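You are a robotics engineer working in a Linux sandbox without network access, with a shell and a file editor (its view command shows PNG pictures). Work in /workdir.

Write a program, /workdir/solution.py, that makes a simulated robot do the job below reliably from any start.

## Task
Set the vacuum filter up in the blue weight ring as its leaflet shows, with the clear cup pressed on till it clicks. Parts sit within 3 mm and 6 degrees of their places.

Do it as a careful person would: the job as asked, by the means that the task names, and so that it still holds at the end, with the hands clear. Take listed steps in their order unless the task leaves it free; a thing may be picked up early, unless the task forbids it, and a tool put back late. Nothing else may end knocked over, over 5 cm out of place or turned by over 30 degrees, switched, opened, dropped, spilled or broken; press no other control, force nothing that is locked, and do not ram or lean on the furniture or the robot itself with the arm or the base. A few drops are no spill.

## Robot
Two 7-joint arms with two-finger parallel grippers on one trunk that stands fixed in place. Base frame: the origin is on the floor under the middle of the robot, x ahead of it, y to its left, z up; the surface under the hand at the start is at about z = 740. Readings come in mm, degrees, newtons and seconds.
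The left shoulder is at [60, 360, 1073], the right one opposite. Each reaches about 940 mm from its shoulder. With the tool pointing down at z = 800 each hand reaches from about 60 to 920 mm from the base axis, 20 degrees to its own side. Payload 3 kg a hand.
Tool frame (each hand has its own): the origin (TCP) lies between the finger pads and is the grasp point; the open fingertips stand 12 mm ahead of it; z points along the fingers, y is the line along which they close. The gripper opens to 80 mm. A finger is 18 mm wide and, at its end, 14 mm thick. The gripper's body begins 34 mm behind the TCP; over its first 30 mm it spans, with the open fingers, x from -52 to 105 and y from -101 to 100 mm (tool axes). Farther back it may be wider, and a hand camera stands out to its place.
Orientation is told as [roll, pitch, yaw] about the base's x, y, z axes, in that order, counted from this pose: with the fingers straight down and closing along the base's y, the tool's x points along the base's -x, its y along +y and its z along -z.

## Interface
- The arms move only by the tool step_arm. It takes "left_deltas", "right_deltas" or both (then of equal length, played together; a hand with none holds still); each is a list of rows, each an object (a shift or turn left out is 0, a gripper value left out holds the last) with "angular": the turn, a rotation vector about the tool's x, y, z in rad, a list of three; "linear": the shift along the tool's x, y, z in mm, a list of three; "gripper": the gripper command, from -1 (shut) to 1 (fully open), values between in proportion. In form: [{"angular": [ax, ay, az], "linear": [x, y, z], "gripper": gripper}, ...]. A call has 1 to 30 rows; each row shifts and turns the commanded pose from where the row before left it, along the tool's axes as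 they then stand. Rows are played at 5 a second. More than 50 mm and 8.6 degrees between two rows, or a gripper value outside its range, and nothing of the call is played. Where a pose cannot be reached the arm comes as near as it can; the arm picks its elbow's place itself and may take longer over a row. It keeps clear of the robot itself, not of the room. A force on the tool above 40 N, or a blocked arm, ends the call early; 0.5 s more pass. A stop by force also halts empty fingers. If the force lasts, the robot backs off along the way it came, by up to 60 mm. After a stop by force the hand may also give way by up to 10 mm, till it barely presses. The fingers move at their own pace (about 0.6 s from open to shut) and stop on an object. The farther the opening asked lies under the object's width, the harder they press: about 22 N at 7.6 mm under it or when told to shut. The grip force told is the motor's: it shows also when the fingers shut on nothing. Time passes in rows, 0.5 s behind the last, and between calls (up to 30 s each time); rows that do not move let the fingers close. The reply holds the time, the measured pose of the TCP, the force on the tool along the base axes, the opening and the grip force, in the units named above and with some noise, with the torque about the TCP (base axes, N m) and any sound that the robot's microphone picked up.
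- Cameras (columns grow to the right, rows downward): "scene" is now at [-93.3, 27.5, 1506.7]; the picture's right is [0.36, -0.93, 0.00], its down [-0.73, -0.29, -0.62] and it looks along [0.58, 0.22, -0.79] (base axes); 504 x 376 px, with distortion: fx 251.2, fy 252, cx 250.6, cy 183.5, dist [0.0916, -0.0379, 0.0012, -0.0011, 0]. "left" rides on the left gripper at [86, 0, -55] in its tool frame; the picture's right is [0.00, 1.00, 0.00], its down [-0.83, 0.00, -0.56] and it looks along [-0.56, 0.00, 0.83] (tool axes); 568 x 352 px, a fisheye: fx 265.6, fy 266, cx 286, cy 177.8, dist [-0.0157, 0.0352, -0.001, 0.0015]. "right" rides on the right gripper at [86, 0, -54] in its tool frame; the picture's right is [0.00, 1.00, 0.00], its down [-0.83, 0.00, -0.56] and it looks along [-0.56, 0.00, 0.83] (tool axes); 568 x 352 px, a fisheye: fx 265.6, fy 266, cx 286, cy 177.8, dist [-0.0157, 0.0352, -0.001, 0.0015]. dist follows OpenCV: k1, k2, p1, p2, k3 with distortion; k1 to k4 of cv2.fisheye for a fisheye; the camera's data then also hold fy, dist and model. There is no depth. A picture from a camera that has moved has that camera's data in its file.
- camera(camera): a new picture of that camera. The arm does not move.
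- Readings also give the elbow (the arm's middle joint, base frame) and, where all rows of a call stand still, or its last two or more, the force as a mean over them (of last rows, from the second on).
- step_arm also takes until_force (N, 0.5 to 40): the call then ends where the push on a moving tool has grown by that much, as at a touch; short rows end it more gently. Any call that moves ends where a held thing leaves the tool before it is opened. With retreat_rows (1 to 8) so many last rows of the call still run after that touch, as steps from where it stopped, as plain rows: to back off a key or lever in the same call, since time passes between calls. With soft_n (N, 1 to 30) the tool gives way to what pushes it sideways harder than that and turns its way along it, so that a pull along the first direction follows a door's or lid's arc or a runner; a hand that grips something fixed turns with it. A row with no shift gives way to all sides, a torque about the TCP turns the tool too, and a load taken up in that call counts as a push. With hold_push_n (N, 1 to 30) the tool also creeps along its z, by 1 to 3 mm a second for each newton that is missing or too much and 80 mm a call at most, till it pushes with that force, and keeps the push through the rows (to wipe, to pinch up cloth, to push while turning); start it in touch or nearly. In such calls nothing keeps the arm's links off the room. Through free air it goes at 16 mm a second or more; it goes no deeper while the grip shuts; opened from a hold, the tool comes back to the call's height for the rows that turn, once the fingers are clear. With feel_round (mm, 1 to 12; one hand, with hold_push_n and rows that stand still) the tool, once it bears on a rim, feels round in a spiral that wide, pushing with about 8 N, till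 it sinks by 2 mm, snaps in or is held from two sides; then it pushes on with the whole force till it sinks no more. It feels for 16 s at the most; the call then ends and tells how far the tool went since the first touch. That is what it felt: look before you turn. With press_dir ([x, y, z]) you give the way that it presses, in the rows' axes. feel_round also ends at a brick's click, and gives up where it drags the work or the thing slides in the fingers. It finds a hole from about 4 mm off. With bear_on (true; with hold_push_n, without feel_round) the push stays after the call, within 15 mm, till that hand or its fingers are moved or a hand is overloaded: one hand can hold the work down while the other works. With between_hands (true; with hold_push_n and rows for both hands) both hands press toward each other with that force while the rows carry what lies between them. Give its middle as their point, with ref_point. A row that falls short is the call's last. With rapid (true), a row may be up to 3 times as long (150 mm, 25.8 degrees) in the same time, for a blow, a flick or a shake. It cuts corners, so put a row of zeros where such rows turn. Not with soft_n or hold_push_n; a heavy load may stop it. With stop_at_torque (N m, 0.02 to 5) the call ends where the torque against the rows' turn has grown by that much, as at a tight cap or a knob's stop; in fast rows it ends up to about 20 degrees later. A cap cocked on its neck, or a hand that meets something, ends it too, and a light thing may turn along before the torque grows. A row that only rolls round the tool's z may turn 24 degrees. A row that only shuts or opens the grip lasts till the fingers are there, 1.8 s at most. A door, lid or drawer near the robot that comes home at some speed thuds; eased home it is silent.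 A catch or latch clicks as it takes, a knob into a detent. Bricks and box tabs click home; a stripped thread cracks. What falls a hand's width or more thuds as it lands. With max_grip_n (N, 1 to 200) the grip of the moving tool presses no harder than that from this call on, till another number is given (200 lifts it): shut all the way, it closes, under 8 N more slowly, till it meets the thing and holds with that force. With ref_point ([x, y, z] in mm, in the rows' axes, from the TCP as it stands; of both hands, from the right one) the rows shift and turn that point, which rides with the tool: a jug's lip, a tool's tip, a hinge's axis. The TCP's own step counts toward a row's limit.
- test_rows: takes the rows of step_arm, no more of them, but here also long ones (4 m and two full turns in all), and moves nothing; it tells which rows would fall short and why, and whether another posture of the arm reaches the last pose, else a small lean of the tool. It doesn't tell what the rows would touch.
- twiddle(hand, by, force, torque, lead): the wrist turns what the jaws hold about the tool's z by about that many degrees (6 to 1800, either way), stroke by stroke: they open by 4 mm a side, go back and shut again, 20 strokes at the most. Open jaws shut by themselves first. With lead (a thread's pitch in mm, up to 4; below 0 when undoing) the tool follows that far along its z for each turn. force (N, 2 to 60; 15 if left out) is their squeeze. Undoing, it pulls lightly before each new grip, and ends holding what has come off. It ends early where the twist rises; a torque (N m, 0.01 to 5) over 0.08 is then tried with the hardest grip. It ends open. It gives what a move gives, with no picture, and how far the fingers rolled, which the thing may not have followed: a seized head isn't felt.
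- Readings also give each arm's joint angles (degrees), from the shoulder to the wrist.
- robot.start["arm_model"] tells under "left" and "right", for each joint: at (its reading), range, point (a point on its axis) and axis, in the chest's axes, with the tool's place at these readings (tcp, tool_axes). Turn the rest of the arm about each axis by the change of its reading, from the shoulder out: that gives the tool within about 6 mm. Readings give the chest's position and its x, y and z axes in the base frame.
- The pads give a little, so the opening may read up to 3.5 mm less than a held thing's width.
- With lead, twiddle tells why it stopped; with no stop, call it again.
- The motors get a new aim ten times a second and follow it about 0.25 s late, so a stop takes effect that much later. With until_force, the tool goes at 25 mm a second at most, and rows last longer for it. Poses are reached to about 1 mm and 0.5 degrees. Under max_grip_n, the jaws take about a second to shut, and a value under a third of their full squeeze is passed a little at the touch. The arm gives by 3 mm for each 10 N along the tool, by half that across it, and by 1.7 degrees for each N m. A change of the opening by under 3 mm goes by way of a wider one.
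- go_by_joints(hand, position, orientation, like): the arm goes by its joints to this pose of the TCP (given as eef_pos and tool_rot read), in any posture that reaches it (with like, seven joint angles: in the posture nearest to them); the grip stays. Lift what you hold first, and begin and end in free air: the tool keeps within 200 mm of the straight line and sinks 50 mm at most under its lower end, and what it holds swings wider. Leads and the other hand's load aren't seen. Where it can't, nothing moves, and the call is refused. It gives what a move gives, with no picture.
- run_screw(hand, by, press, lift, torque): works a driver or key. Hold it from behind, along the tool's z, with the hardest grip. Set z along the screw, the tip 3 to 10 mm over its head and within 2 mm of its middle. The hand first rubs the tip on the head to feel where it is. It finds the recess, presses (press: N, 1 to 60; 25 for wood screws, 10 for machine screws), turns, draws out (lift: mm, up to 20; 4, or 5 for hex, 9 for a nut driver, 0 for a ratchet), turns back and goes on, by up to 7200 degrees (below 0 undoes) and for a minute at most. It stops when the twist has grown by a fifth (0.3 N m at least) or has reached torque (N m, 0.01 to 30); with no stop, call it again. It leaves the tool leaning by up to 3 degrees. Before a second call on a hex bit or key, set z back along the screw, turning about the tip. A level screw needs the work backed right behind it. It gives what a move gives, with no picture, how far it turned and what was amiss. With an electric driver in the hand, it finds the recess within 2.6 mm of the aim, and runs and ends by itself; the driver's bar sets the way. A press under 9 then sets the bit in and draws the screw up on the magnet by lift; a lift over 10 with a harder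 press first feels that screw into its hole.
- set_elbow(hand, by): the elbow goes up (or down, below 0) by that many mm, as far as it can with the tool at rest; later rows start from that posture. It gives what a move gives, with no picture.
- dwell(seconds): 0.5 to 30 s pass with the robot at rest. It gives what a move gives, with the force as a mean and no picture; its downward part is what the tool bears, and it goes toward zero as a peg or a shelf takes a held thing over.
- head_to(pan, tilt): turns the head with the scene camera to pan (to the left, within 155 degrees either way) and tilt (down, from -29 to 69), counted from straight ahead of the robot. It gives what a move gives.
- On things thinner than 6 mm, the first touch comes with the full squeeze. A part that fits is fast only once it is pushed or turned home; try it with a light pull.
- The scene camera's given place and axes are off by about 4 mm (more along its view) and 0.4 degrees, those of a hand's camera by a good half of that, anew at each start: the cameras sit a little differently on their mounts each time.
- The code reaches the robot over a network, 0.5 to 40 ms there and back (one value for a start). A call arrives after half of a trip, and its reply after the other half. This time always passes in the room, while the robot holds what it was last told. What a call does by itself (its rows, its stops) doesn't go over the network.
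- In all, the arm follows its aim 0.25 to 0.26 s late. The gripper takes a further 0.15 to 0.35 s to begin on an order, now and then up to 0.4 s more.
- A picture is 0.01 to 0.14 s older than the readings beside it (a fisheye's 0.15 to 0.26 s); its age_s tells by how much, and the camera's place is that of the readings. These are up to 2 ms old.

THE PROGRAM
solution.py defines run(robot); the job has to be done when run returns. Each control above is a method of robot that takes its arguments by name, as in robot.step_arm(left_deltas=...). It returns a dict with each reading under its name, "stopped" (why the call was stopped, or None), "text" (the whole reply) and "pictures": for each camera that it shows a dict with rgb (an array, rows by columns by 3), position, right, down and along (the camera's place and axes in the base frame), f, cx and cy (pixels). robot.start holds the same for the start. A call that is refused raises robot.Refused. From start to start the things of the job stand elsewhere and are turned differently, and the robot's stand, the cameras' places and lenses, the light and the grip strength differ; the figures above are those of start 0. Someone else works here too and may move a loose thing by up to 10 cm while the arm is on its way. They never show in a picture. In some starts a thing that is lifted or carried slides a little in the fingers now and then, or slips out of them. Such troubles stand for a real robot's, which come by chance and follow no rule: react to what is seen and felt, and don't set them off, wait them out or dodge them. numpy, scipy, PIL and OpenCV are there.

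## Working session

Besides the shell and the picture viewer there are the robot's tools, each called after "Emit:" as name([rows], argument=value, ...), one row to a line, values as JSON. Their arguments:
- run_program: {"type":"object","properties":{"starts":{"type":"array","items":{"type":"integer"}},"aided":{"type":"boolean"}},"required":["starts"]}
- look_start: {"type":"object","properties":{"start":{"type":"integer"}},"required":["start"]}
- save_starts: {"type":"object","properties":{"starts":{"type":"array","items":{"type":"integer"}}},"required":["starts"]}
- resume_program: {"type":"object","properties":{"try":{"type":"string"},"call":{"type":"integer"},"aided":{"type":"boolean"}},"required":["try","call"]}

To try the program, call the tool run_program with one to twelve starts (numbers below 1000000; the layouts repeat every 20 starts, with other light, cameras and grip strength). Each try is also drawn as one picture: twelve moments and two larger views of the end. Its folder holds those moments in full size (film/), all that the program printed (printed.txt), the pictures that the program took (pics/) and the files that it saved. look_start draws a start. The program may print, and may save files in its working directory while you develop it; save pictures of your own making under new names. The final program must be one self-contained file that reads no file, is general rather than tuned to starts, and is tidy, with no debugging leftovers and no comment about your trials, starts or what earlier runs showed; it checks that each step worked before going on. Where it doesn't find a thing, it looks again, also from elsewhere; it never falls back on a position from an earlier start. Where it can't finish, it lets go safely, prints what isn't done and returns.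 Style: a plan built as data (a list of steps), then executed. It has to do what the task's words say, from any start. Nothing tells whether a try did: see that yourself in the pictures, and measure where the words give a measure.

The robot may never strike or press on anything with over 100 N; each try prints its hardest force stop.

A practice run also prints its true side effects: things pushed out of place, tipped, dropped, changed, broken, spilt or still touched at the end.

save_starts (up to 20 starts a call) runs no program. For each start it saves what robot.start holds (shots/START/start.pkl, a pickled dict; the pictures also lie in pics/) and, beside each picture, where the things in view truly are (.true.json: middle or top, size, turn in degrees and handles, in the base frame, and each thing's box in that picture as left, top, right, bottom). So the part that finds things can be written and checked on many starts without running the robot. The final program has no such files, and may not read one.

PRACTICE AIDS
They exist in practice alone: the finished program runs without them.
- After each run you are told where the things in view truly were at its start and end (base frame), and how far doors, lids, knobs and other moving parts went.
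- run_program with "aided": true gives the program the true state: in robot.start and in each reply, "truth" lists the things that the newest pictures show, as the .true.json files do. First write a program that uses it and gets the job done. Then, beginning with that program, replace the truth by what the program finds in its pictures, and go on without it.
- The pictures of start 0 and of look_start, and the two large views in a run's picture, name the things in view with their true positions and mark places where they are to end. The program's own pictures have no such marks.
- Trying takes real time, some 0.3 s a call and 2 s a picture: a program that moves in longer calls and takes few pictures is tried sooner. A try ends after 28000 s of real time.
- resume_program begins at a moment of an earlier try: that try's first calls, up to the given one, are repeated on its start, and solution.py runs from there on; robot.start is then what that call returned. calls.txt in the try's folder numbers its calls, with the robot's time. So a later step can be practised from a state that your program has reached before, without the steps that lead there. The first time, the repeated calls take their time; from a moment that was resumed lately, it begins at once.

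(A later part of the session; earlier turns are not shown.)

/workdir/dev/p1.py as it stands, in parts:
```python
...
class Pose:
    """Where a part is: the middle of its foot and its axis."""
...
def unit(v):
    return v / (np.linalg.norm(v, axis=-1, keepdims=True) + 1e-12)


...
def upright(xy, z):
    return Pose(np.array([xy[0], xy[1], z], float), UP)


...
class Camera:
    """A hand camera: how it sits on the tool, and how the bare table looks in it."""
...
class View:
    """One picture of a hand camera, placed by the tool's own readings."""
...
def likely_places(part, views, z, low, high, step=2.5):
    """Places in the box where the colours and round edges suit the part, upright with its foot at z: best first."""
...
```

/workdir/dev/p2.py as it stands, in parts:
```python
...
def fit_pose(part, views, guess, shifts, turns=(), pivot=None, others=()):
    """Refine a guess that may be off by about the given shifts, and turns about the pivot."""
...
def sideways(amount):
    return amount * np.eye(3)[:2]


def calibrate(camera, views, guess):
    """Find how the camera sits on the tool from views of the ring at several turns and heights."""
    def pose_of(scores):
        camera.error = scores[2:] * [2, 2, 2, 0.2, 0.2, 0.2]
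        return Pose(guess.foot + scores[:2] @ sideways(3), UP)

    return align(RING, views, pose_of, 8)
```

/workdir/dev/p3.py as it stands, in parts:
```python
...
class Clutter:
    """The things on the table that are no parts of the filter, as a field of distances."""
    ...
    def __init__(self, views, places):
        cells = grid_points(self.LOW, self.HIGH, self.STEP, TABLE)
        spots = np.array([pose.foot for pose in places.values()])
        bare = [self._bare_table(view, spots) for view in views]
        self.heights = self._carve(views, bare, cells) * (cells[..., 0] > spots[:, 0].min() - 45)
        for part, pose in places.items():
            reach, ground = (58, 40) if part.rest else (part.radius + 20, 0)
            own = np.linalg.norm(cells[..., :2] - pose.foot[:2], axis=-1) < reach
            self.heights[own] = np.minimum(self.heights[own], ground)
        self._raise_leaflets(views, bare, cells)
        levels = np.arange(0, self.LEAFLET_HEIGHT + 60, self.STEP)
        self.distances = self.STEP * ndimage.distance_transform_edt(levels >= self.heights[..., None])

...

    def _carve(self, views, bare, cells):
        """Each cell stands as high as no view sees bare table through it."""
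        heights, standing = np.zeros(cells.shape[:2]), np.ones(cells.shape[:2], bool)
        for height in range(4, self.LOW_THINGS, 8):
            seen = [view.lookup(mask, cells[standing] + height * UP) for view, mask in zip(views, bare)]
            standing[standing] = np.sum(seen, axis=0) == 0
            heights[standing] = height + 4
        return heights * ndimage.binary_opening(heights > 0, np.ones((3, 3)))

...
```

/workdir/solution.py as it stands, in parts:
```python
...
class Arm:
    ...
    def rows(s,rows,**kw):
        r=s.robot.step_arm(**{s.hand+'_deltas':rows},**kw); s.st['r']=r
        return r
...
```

View /workdir/out/a.png

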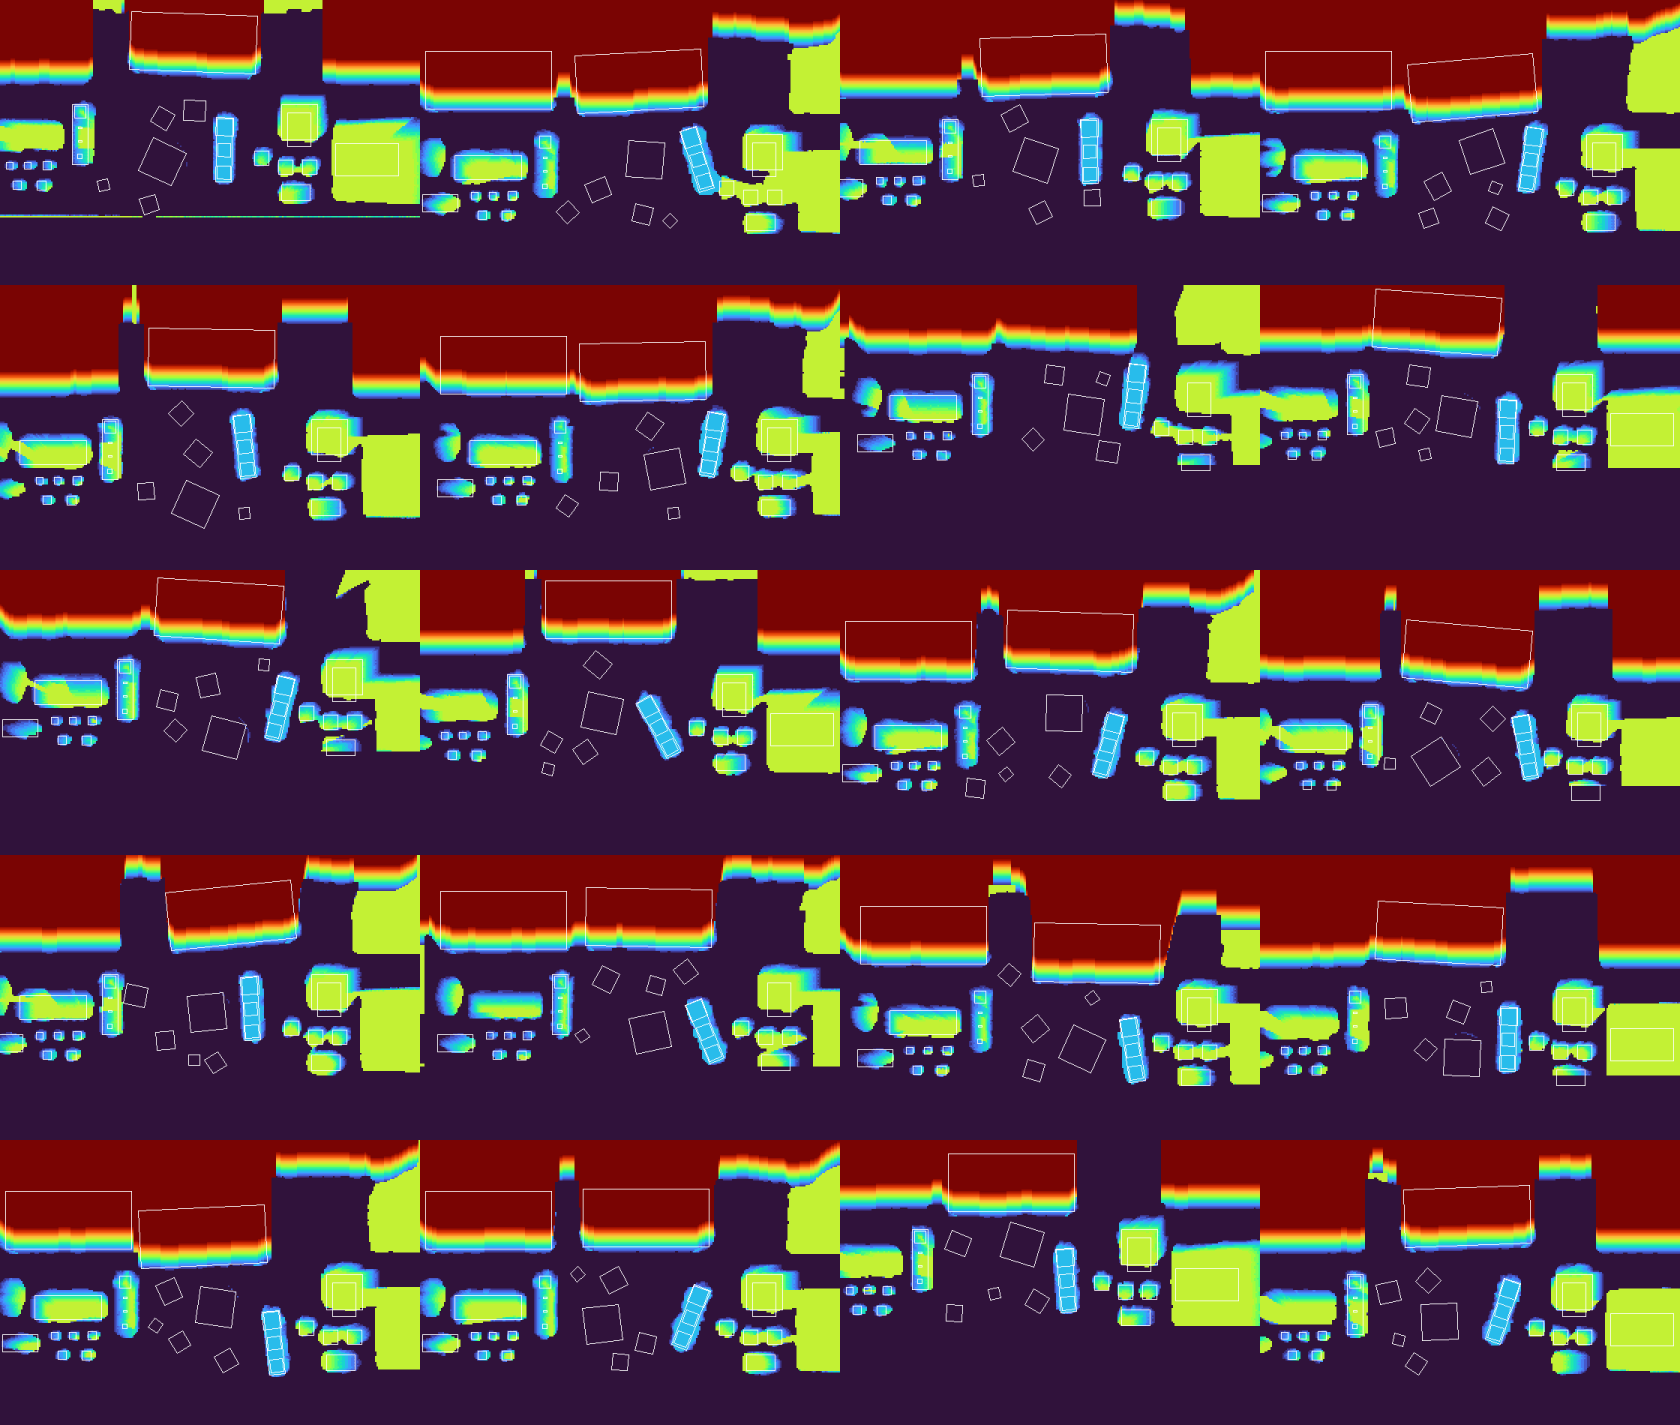

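```bash
cd /workdir && python3 - <<'E'
s=open('/workdir/dev/p3.py').read()
s=s.replace("""        self.heights = self._carve(views, bare, cells) * (cells[..., 0] > spots[:, 0].min() - 45)
""","""        self.heights = self._carve(views, bare, cells, on_table=cells[..., 0] > spots[:, 0].min() - 40)
""")
s=s.replace("""    def _carve(self, views, bare, cells):""","""    def _carve(self, views, bare, cells, on_table):""")
s=s.replace("np.zeros(cells.shape[:2]), np.ones(cells.shape[:2], bool)","np.zeros(cells.shape[:2]), on_table.copy()")
open('/workdir/dev/p3.py','w').write(s)
E
cat > dev/p4.py <<'E'


# ------------------------------------------------------------------------------------- the arms

class Setback(Exception):
    """Something did not go as meant; the step may be tried again."""


def tool_axes(angles):
    return Rotation.from_euler('xyz', angles, degrees=True).as_matrix() @ np.diag([-1.0, 1.0, -1.0])


def tool_angles(axes):
    return Rotation.from_matrix(axes @ np.diag([-1.0, 1.0, -1.0])).as_euler('xyz', degrees=True)


def wrapped(angle):
    return (angle + 180) % 360 - 180


class Arm:
    """One arm with its gripper and camera. All arms share one dict of the latest readings."""
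    UPPER_ARM, FOREARM, WRIST_BACK, WRIST_ASIDE = 327.0, 393.0, 207.0, 88.0
    BODY = np.array([(x, y, z) for x in np.linspace(-52, 105, 12) for y in np.linspace(-101, 101, 15) for z in (-34, -64, -94)
                     if z == -34 or x in (-52, 105) or abs(y) == 101])

    def __init__(self, robot, side, readings):
        self.robot, self.side, self.readings = robot, side, readings
        self.camera = Camera()
        self.outward = 1 if side == 'left' else -1
        self.shoulder = np.array([60.0, 360.0 * self.outward, 1073.0])
        self.rest = np.array([380.0, 500.0 * self.outward, 1080.0])

    @property
    def tcp(self):
        return np.array(self.readings[self.side + '_eef_pos'], float)

    @property
    def axes(self):
        return tool_axes(self.readings[self.side + '_tool_rot'])

    @property
    def gap(self):
        return self.readings[self.side + '_finger_gap']

    def bearing(self, point):
        """The direction and the level distance of a point from the shoulder."""
        dx, dy = point[:2] - self.shoulder[:2]
        return np.degrees(np.arctan2(dy, dx)), np.hypot(dx, dy)

    def wrist(self, tcp, axes):
        back = self.shoulder - tcp
        return tcp - self.WRIST_BACK * axes[:, 2] + self.WRIST_ASIDE * unit(back - np.dot(back, axes[:, 2]) * axes[:, 2])

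    def stretch(self, tcp, axes):
        return np.linalg.norm(self.wrist(tcp, axes) - self.shoulder)

    def shape(self, tcp, axes, gap):
        """The fingers, the gripper's body and the wrist, each as points with a radius around them."""
        fingers = np.array([(x, side * (gap / 2 + y), z) for x in (-9, 9) for side in (-1, 1)
                            for y, z in ((0, 12), (14, 12), (18, -4), (30, -18), (45, -30))])
        wrist = self.wrist(tcp, axes)
        home, span = unit(self.shoulder - wrist), np.linalg.norm(self.shoulder - wrist)
        across = unit(np.cross(UP, home))
        cos = np.clip((self.FOREARM ** 2 + span ** 2 - self.UPPER_ARM ** 2) / (2 * self.FOREARM * span), -1, 1)
        forearm = cos * home + np.sqrt(1 - cos ** 2) * np.cross(home, across)
        joints = [tcp - 150 * axes[:, 2]] + [wrist + along * forearm + aside * across
                                             for along in (0, 70, 140) for aside in (-70, 0, 70)]
        return (tcp + fingers @ axes.T, 0), (tcp + self.BODY @ axes.T, 0), (np.array(joints), 58)

    def play(self, rows, **options):
        """Play rows; return why they were stopped, or None."""
        for first in range(0, len(rows), 30):
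            reply = self.robot.step_arm(**{self.side + '_deltas': rows[first:first + 30]}, **options)
            self.readings.update(reply)
            if reply['stopped']:
                return reply['stopped']
        return None

    def route(self, start, start_axes, end, end_axes, step):
        """Poses from start to end, swinging round the shoulder so that the wrist never winds up."""
        ends = []
        for tcp, axes in ((start, start_axes), (end, end_axes)):
            (heading, distance), (roll, pitch, yaw) = self.bearing(tcp), tool_angles(axes)
            ends.append(np.array([heading, distance, tcp[2], roll, pitch, wrapped(yaw - heading)]))
        change = ends[1] - ends[0]
        length = np.linalg.norm([np.radians(change[0]) * max(ends[0][1], ends[1][1]), change[1], change[2]])
        swing = abs(change[3]) + abs(change[4]) + abs(change[5] + change[0])
        states = np.linspace(ends[0], ends[1], int(max(length / step, swing / 7.5)) + 2)
        return [(np.array([self.shoulder[0] + distance * np.cos(np.radians(heading)),
                           self.shoulder[1] + distance * np.sin(np.radians(heading)), z]),
                 tool_axes([roll, pitch, twist + heading])) for heading, distance, z, roll, pitch, twist in states]

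    def rows_to(self, tcp, axes, step):
        poses = self.route(self.tcp, self.axes, np.asarray(tcp, float), axes, step)
        return [{'linear': ((end - start) @ frame).tolist(),
                 'angular': Rotation.from_matrix(frame.T @ end_frame).as_rotvec().tolist()}
                for (start, frame), (end, end_frame) in zip(poses, poses[1:])]

    def move(self, tcp, axes=None, step=40, within=6.0):
        """Move through free air, and correct till the tool is that near."""
        axes = self.axes if axes is None else axes
        for _ in range(4):
            if np.linalg.norm(self.tcp - tcp) < within and np.abs(self.axes - axes).max() < 0.01 * within:
                return
            stopped = self.play(self.rows_to(tcp, axes, step) + [STILL, STILL])
            if stopped:
                raise Setback(f'the {self.side} arm was stopped: {stopped}')
        if np.linalg.norm(self.tcp - tcp) > 6:
            raise Setback(f'the {self.side} arm does not get to {np.round(tcp)}')

    def feel(self, tcp, axes, force, step=4):
        """Move slowly till the push has grown by the force; return whether it did."""
        return self.play(self.rows_to(tcp, axes, step), until_force=force) is not None

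    def open(self, gap):
        self.play([{'gripper': float(np.clip(gap / 40 - 1, -1, 1))}, STILL])

    def close(self):
        self.play([{'gripper': -1}, STILL, STILL])

    def look(self):
        self.readings.update(self.robot.dwell(seconds=0.6))
        picture = self.robot.camera(camera=self.side)['pictures'][self.side]
        return View(self.camera, picture, self.tcp, self.axes, self.gap)


STILL = {'linear': [0, 0, 0]}
E
cat > dev/p5.py <<'E'


# -------------------------------------------------------------------------------------- the plan

@dataclass(frozen=True)
class Step:
    part: Part
    onto: Part
    seat: float             # height of the part's foot over the foot of the part that it goes onto
    grip: float             # height of the TCP over the part's foot
    width: float            # of the part between the fingers
    push: float             # force with which it is set down
    drop: float = 0.0       # how far it sinks home when let go, as the fingers cannot follow it in
    clicks: bool = False


PLAN = (
    Step(FLASK, RING, seat=8, grip=98, width=29.5, push=5),
    Step(BUNG, FLASK, seat=90, grip=22.5, width=35.5, push=6),
    Step(BASE, BUNG, seat=-7, grip=53, width=58, push=6),
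    Step(SIEVE, BASE, seat=53, grip=11, width=43, push=3, drop=8.5),
    Step(DISC, BASE, seat=57, grip=11.5, width=43, push=3, drop=4),
    Step(CUP, BASE, seat=51, grip=51, width=48.5, push=12, clicks=True),
    Step(LID, CUP, seat=61, grip=24.5, width=15, push=4),
)

SURVEY = {'left': ((380, 320), (620, 320), (620, 40)), 'right': ((380, 40), (380, -240), (620, -240))}
SURVEY_HEIGHT, SURVEY_AXES = 1070, tool_axes([0, 8, 0])
WORK_AREA = np.array([220, -480]), np.array([860, 520])


@dataclass
class Hold:
    """A part in a gripper, with its pose in the tool's frame."""
    arm: Arm
    part: Part
    local: Pose

    def pose(self, tcp=None, axes=None):
        tcp, axes = (self.arm.tcp, self.arm.axes) if tcp is None else (tcp, axes)
        return Pose(tcp + axes @ self.local.foot, axes @ self.local.axis)

    def set_pose(self, pose):
        self.local = Pose((pose.foot - self.arm.tcp) @ self.arm.axes, pose.axis @ self.arm.axes)


class Job:
    def __init__(self, robot):
        readings = dict(robot.start)
        self.arms = [Arm(robot, side, readings) for side in ('left', 'right')]
        self.places = {}        # where each part that is not in a hand was last seen
        self.stack = [RING]
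        self.clutter = None
        self.hold = None

    # ---- keeping clear

    def distance(self, points, spare=()):
        """How far each point is from the clutter and from the parts, each taken as a column."""
        nearest = self.clutter.distance(points)
        for part, pose in self.places.items():
            if part not in spare:
                ends = np.array([pose.foot, pose.at(part.height)])
                radius = part.radius + (6 if part is FLASK else 0) + np.linalg.norm(np.ptp(ends[:, :2], axis=0)) / 2
                top = ends[:, 2].max() + part.radius * np.hypot(*pose.axis[:2])
                aside = np.linalg.norm(points[:, :2] - ends[:, :2].mean(0), axis=1) - radius
                above = points[:, 2] - top
                outside = np.hypot(np.maximum(aside, 0), np.maximum(above, 0))
                nearest = np.minimum(nearest, outside + np.minimum(np.maximum(aside, above), 0))
        return nearest

    def clearances(self, arm, tcp, axes, gap, spare=()):
        return [self.distance(points, spare).min() - radius for points, radius in arm.shape(tcp, axes, gap)]

    def travel(self, arm, tcp, axes, within=6.0):
        """Go up, across and down, no higher than the hand and what it holds need."""
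        hold = self.hold if self.hold and self.hold.arm is arm else None

        def clear(point, frame):
            room = min(self.clearances(arm, point, frame, arm.gap))
            if hold:
                pose, part = hold.pose(point, frame), hold.part
                rim = pose.frame()[:, :2] @ [np.cos(np.arange(12) * np.pi / 6), np.sin(np.arange(12) * np.pi / 6)]
                room = min(room, self.distance(np.vstack([pose.at(h) + r * rim.T for r, h in part.profile])).min() + 6)
            return room > 18

        height = max(arm.tcp[2], tcp[2])
        while self.clutter and height < SURVEY_HEIGHT and not all(
                clear(*pose) for pose in arm.route(np.r_[arm.tcp[:2], height], arm.axes, np.r_[tcp[:2], height], axes, 15)):
            height += 10
        step = 25 if hold else 42
        arm.move(np.r_[arm.tcp[:2], height], step=step)
        arm.move(np.r_[tcp[:2], height], axes, step)
        arm.move(tcp, axes, step, within)

    def make_way(self, arm):
        for other in self.arms:
            if other is not arm and np.linalg.norm(other.tcp - other.rest) > 20:
                self.travel(other, other.rest, tool_axes([0, 0, 0]))

    def strain(self, arm, tcp, axes, gap, spare):
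        """How bad a pose of the hand is: tight clearances, a stretched or folded arm, a wound wrist."""
        stretch = max(arm.stretch(tcp + rise * UP, axes) for rise in (0, 90))
        folded = min(arm.stretch(tcp + rise * UP, axes) for rise in (0, 90))
        twist = abs(wrapped(tool_angles(axes)[2] - arm.bearing(tcp)[0]))
        tight = sum((max(0, wanted - room) / 6) ** 2 + 30 * (room < 2)
                    for wanted, room in zip((12, 22, 30), self.clearances(arm, tcp, axes, gap, spare)))
        return (tight + (max(0, stretch - 600) / 60) ** 2 + (max(0, 330 - folded) / 40) ** 2 + (twist / 100) ** 2
                + 1000 * (stretch > 703 or folded < 225 or twist > 140))

    # ---- seeing

    def others(self, part):
        known = dict(self.places)
        if self.hold:
            known[self.hold.part] = self.hold.pose()
        return [(other, pose) for other, pose in known.items() if other is not part]

    def search(self, part, views, low, high, z):
        """The best place for the upright part in the box, if its outline bears it out."""
        taken = [pose.foot[:2] for other, pose in self.places.items() if other is not part and other.colour == part.colour]
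        found = []
        for score, xy in likely_places(part, views, z, low, high)[:3]:
            if score > 0.55 and all(np.linalg.norm(xy - spot) > 40 for spot in taken):
                fit = fit_pose(part, views, upright(xy, z), sideways(4))
                found.append((score + fit.support, fit))
        score, fit = max(found, key=lambda entry: entry[0], default=(0, None))
        return fit.pose if score > 1.05 else None

    def overview(self):
        views = []
        for arm in self.arms:
            self.make_way(arm)
            for spot in SURVEY[arm.side]:
                self.travel(arm, np.r_[spot, SURVEY_HEIGHT], SURVEY_AXES)
                views.append(arm.look())
        return views

    def survey(self):
        """Find all parts and the clutter, and how each camera sits on its hand."""
        for arm in self.arms:
            arm.move(np.r_[arm.tcp[:2], max(arm.tcp[2], SURVEY_HEIGHT)])
            arm.open(80)
        views = self.overview()
        for part in [RING] + [step.part for step in PLAN]:
            self.places[part] = self.search(part, views, *WORK_AREA, TABLE + part.rest)
        self.clutter = Clutter(views, self.places)
        for arm in self.arms[::-1]:
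            self.make_way(arm)
            ring = self.places[RING]
            heading, distance = arm.bearing(ring.foot)
            spot = ring.foot[:2] - max(0, distance - 690) * unit(ring.foot[:2] - arm.shoulder[:2])
            shots = []
            for twist, height in ((-45, 260), (-45, 145), (45, 145), (45, 260)):
                self.travel(arm, np.r_[spot, TABLE + height], tool_axes([0, 0, heading + twist]))
                shots.append(arm.look())
            fit = calibrate(arm.camera, shots, ring)
            note('cal', RING, fit, arm.camera.error)
            self.places[RING] = fit.pose
        for part, pose in self.places.items():
            self.places[part] = fit_pose(part, views, pose, sideways(2)).pose

    # ---- handling

    def choose_grasp(self, step):
        """The hand and the tool's axes with which the part is best taken and set in place."""
        foot, target = self.places[step.part].foot, self.places[step.onto].at(step.seat)
        options = []
        for arm in self.arms:
            for pitch in (0,) if step.drop else (0, -12, 12, -22, 22):
                grip = (step.grip + finger_dip(pitch)) * UP
                taking = [(self.strain(arm, foot + grip, axes, step.width + 22, [step.part]), axes)
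                          for axes in self.turns(arm, foot, pitch)]
                cost, axes = min(taking, key=lambda option: option[0])
                cost += min(self.strain(arm, target + grip, frame, step.width + 22, self.stack)
                            for frame in self.turns(arm, target, pitch, 30))
                options.append((cost + (pitch / 11) ** 2, arm, axes, foot + grip))
        cost, arm, axes, tcp = min(options, key=lambda option: option[0])
        note('grasp', step.part, None, arm.side, round(cost, 1), tool_angles(axes).round(), np.round(self.clearances(arm, tcp, axes, step.width + 22, [step.part])))
        if cost >= 1000:
            raise Setback(f'no hand reaches both the {step.part.name} and its place')
        return arm, axes, tcp - foot

    @staticmethod
    def turns(arm, point, pitch, step=10):
        return [tool_axes([0, pitch, arm.bearing(point)[0] + twist]) for twist in range(-120, 121, step)]

    def pick(self, step):
        part = step.part
        for _ in range(4):
            arm, axes, grip = self.choose_grasp(step)
            self.make_way(arm)
            known = self.places[part]
            self.travel(arm, known.foot + grip + 75 * UP, axes)
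            view = arm.look()
            fit = fit_pose(part, [view], known, sideways(3), others=self.others(part))
            note('look', part, fit)
            if fit.support > 0.45:
                self.places[part] = fit.pose
                break
            self.travel(arm, known.foot + grip + 150 * UP, axes)
            pose = self.search(part, [arm.look()], known.foot[:2] - 130, known.foot[:2] + 130, known.foot[2])
            if pose is None:
                raise Setback(f'the {part.name} is not to be seen')
            self.places[part] = pose
        tcp = self.places[part].foot + grip
        arm.open(step.width + 22)
        arm.move(tcp + (part.height - step.grip + 20) * UP, axes, 20, within=0.8)
        if arm.feel(tcp, axes, 6):
            raise Setback(f'the fingers met something beside the {part.name}')
        arm.move(tcp, axes, within=0.6)
        arm.close()
        if abs(arm.gap - step.width) > 3:
            raise Setback(f'the fingers did not get hold of the {part.name}')
        self.hold = Hold(arm, part, None)
        self.hold.set_pose(self.places.pop(part))
        self.check_hold('gripped')
        arm.move(arm.tcp + (50 if part is BASE else 20) * UP, axes, 10)
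        self.check_hold('lifted')

    def check_hold(self, tag):
        hold = self.hold
        arm, view = hold.arm, hold.arm.look()
        x, y, z = arm.axes.T
        fit = fit_pose(hold.part, [view], hold.pose(), [1.5 * x, 0.7 * y, 2.5 * z], [3 * y, 1 * x], arm.tcp, self.others(hold.part))
        note(tag, hold.part, fit, 'shift', ((fit.pose.foot - hold.pose().foot) @ arm.axes).round(1), 'gap', arm.gap, hold=hold.pose())
        return view

    def place(self, step):
        hold = self.hold
        arm = hold.arm
        pitch = tool_angles(arm.axes)[1]
        seat = self.places[step.onto].at(step.seat)
        axes = min(self.turns(arm, seat, pitch), key=lambda frame: self.strain(arm, seat - frame @ hold.local.foot, frame, step.width + 22, self.stack)
                   + (wrapped(tool_angles(frame)[2] - tool_angles(arm.axes)[2]) / 100) ** 2)
        top = max(self.places[part].at(part.height)[2] for part in self.stack)
        self.travel(arm, np.r_[seat[:2], top + 22] - axes @ hold.local.foot, axes)
        view = self.check_hold('over')
        fit = fit_pose(step.onto, [view], self.places[step.onto], sideways(1.5), others=[(p, q) for p, q in self.others(step.onto) if 'glass' not in p.colour])
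        note('target', step.onto, fit)
        if fit.support > 0.4:
            self.places[step.onto] = fit.pose
        seat = self.places[step.onto].at(step.seat)
        home = seat + step.drop * UP - axes @ hold.local.foot
        arm.move(np.r_[seat[:2], top + 4] - axes @ hold.local.foot, axes, 10, within=0.5)
        arm.feel(home - 6 * UP, axes, step.push, 3)
        note('down', step.part, None, 'off', (arm.tcp - home).round(1), [line for line in arm.readings['text'].split('\n') if 'heard' in line], arm.readings['stopped'])
        self.places[step.part] = Pose(seat, UP)
        self.stack.append(step.part)
        self.hold = None
        arm.open(step.width + 22)
        arm.move(arm.tcp + 60 * UP, axes, 15)
        fit = fit_pose(step.part, [arm.look()], self.places[step.part], [[1.5, 0, 0], [0, 1.5, 0], [0, 0, 1.5]], sideways(2), others=[(p, q) for p, q in self.others(step.part) if 'glass' not in p.colour])
        note('placed', step.part, fit)


def finger_dip(pitch):
    """How much lower the fingertips' corners reach when the tool leans."""
    return 12 * np.cos(np.radians(pitch)) + 9 * abs(np.sin(np.radians(pitch))) - 12


def run(robot):
    job = Job(robot)
    job.survey()
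    for step in PLAN:
        job.pick(step)
        job.place(step)
    job.make_way(None)
E
cat > dev/p9.py <<'E'


# ---- development harness
import pickle, traceback
np.set_printoptions(precision=1, suppress=True, linewidth=200)
TN={'flask weight ring':RING,'side-arm flask':FLASK,'rubber bung':BUNG,'funnel base':BASE,'sieve plate':SIEVE,'filter disc':DISC,'funnel cup':CUP,'funnel lid':LID}
DEV=dict(truth={},log=[],calls=0,t=0,notes=[])
class Spy:
    def __init__(s,robot): s._r=robot; s.start=robot.start; s.Refused=robot.Refused
    def __getattr__(s,name):
        f=getattr(s._r,name)
        def g(**k):
            r=f(**k); DEV['calls']+=1; DEV['t']=r.get('time_s',DEV['t'])
            t=r.get('truth')
            if t is not None and name=='camera':
                t=t.get('things',t) if isinstance(t,dict) else t
                DEV['all']=t; DEV['truth']={TN[q['name']]:q for q in t if q['name'] in TN}
            hd=[l for l in r.get('text','').split('\n') if 'heard' in l]
            if hd or (r.get('stopped') and 'until_force' not in k) or (r.get('stopped') and 'left' in str(r['stopped'])[5:]): print('   [call %d t %.0f]'%(DEV['calls'],DEV['t']),hd,r.get('stopped'))
            return r
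        return g
_look=Arm.look
def look(s):
    v=_look(s); DEV['log'].append(dict(tag='',hand=s.side,pic=dict(v.lens),pos=v.tcp,rot=s.readings[s.side+'_tool_rot'],gap=v.gap,truth=DEV.get('all',[]),error=s.camera.error.copy(),table=s.camera.table_rgb,call=DEV['calls'],notes=[])); return v
Arm.look=look
def note(tag,part,fit,*more,hold=None):
    o='%4d v%-3d %-8s %-11s'%(DEV['calls'],len(DEV['log'])-1,tag,part.name if part else '')
    t=DEV['truth'].get(part)
    if fit is not None:
        o+=' sup %.2f/%d foot %s tilt %.1f'%(fit.support,fit.points,fit.pose.foot,fit.pose.tilt)
        if t:
            c=np.array(t['centre'],float)
            if part is FLASK: a=np.radians(t['yaw']); c[:2]-=2.5*np.array([np.cos(a),np.sin(a)])
            o+=' err %s ttilt %s'%(fit.pose.at(part.height/2)-c,t['tilt'])
            if hold is not None: o+=' holderr %s'%(hold.at(part.height/2)-c)
        if DEV['log']: DEV['log'][-1]['notes'].append((tag,part.name,fit.pose.foot,fit.pose.axis,None if hold is None else (hold.foot,hold.axis)))
    print(o,*more)
_run=run
def run(robot):
    try: _run(Spy(robot))
    except Exception: traceback.print_exc(file=__import__('sys').stdout)
    pickle.dump(DEV['log'],open('log.pkl','wb'))
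E
cat > dev/mk.sh <<'E'
cd /workdir; cat dev/p[1-5].py dev/p9.py > solution.py; python3 -c "import ast;ast.parse(open('solution.py').read())"
E
sh dev/mk.sh; python3 -c "import solution"
```

```text
(no output)
```

Emit:
run_program(starts=[40], aided=true)

```text
start 40: the program ran to its end; ended at 384 s after 252 calls; force stops 0; side effects: none; picture: runs/013_start40/film.png
truly, at the start (base frame, mm): flask weight ring middle [508.0, 156.0, 753.0], turned -25.0 degrees; side-arm flask middle [679.0, 49.0, 792.0], turned -92.0 degrees; rubber bung middle [430.0, 353.0, 751.0], turned -78.0 degrees; funnel base middle [625.0, -52.0, 776.0], turned -91.0 degrees; sieve plate middle [547.0, -50.0, 792.0], turned -91.0 degrees; filter disc middle [472.0, -49.0, 793.0], turned -91.0 degrees; funnel lid middle [366.0, 199.0, 753.0], turned 107.0 degrees; funnel cup middle [653.0, 155.0, 774.0], turned 59.0 degrees; exhaust poppet middle [526.0, 430.0, 757.0], turned -90.0 degrees; pump vane middle [575.0, 430.0, 771.0], turned -90.0 degrees; exhaust cap middle [430.0, 560.0, 755.0], turned -90.0 degrees; drive coupling middle [495.0, 540.0, 750.0], turned -90.0 degrees; funnel stand middle [547.0, -50.0, 765.0], turned -91.0 degrees; pump vane middle [622.0, 430.0, 771.0], turned -90.0 degrees; tails jar middle [520.0, -175.0, 761.0], turned -90.0 degrees; brass thumb nut middle [495.0, 605.0, 748.0], turned -90.0 degrees
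truly, at the end (base frame, mm): flask weight ring middle [508.0, 156.0, 753.0], turned -25.0 degrees; side-arm flask middle [508.0, 153.0, 800.0], turned -90.0 degrees; rubber bung middle [508.0, 156.0, 849.0], turned -91.0 degrees; funnel base middle [508.0, 156.0, 861.0], turned -81.0 degrees; filter disc middle [509.0, 156.0, 891.0], turned -82.0 degrees; funnel lid middle [508.0, 155.0, 956.0], turned 124.0 degrees; funnel cup middle [508.0, 156.0, 916.0], turned 113.0 degrees; exhaust cap middle [430.0, 560.0, 755.0], turned -90.0 degrees; brown carton left bottom flap middle [428.0, -495.0, 748.0], turned to 0.0 degrees (shut 90.0, open 0.0); brown carton front bottom flap middle [424.0, -525.0, 742.0], turned to 0.0 degrees (shut 90.0, open 0.0); drive coupling middle [495.0, 540.0, 750.0], turned -90.0 degrees; exhaust poppet middle [526.0, 430.0, 757.0], turned -90.0 degrees; inlet strainer middle [430.0, 640.0, 752.0], turned -90.0 degrees; brown carton left wall middle [515.0, -495.0, 748.0], turned to 2.0 degrees (shut 90.0, open 0.0); brass thumb nut middle [495.0, 605.0, 748.0], turned -90.0 degrees; brown carton middle [515.0, -525.0, 742.0], turned -90.0 degrees
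truly, parts that move: brown carton left bottom flap turns from 90 (shut) to 0 (open) degrees: 0 at the start, 0 to 0 on the way, 0 at the end; brown carton front bottom flap turns from 90 (shut) to 0 (open) degrees: 0 at the start, 0 to 0 on the way, 0 at the end; brown carton left wall turns from 90 (shut) to 0 (open) degrees: 2 at the start, 2 to 2 on the way, 2 at the end; brown carton back bottom flap turns from 90 (shut) to 0 (open) degrees: 0 at the start, 0 to 0 on the way, 0 at the end
d   filter disc sup 0.80/63 foot [508.2 155.3 887.9] tilt 1.7 err [ 0.1  0.3 -0.1] ttilt 0
 196 v38  grasp    cup         left 1.9 [   0.    0. -139.] [52. 18. 51.]
 200 v39  look     cup         sup 0.84/339 foot [652.8 154.9 740. ] tilt 0.0 err [-0.2 -0.1  0.2] ttilt 0
 209 v40  gripped  cup         sup 0.78/219 foot [652.7 155.4 741. ] tilt 0.5 err [-0.1  0.6  1.2] ttilt 0 holderr [-0.2 -0.1  0.2] shift [ 0.3 -0.4 -1. ] gap 48.4
 212 v41  lifted   cup         sup 0.76/219 foot [652.8 155.9 760.7] tilt 0.4 err [-0.3 -0.3  0.9] ttilt 1 holderr [-0.3 -0.9  0.1] shift [ 0.2 -0.4 -0.8] gap 48.4
 216 v42  over     cup         sup 0.62/219 foot [508.5 154.8 917.9] tilt 1.8 err [-0.1 -0.1  0.1] ttilt 0 holderr [ 0.2  0.3 -0.3] shift [ 0.4 -0.4 -0.4] gap 48.4
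 216 v42  target   funnel base sup 0.72/158 foot [508.  155.7 831. ] tilt 0.0 err [ 0.   0.7 -0.3] ttilt 0
   [call 218 t 327] ['heard: snap'] stopped in row 8 (left hand): the force on the tool changed by as much as was asked; the commanded pose now lies on the row's line, as far along as the tool got
 218 v42  down     cup         off [ 0.8 -0.3  0.1] ['heard: snap'] stopped in row 8 (left hand): the force on the tool changed by as much as was asked; the commanded pose now lies on the row's line, as far along as the tool got
 222 v43  placed   cup         sup 0.80/342 foot [508.3 155.9 881.8] tilt 0.3 err [ 0.3 -0.2 -0. ] ttilt 0
 222 v43  grasp    lid         right 0.3 [ 0.  0. 21.] [59. 27. 54.]
 228 v44  look     lid         sup 0.99/126 foot [366.1 199.  740. ] tilt 0.0 err [ 0.1 -0.   0.5] ttilt 0
 235 v45  gripped  lid         sup 0.97/48 foot [366.7 198.5 739.5] tilt 0.8 err [ 0.9 -0.4 -1. ] ttilt 0 holderr [ 0.1 -0.  -0.5] shift [-0.4 -0.6  0.5] gap 14.8
 238 v46  lifted   lid         sup 0.99/48 foot [366.3 198.7 759.3] tilt 1.1 err [ 0.5 -0.2 -0.2] ttilt 0 holderr [-0.1  0.3  0.2] shift [-0.1 -0.7  0.4] gap 14.8
 242 v47  over     lid         sup 1.00/48 foot [510.6 153.7 971.8] tilt 1.1 err [ 0.8 -0.2 -0.7] ttilt 0 holderr [ 0.2  0.1 -0.3] shift [-0.  -0.5  0.4] gap 14.8
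 242 v47  target   cup         sup 0.78/280 foot [508.1 155.5 882. ] tilt 0.0 err [ 0.1 -0.5  0.2] ttilt 0
 246 v47  down     lid         off [-0.1  0.1 -0.2] [] stopped in row 6 (right hand): the force on the tool changed by as much as was asked; the commanded pose now lies on the row's line, as far along as the tool got
 250 v48  placed   lid         sup 1.00/130 foot [507.6 155.1 943.2] tilt 1.0 err [-0.2  0.3  0.7] ttilt 0
```

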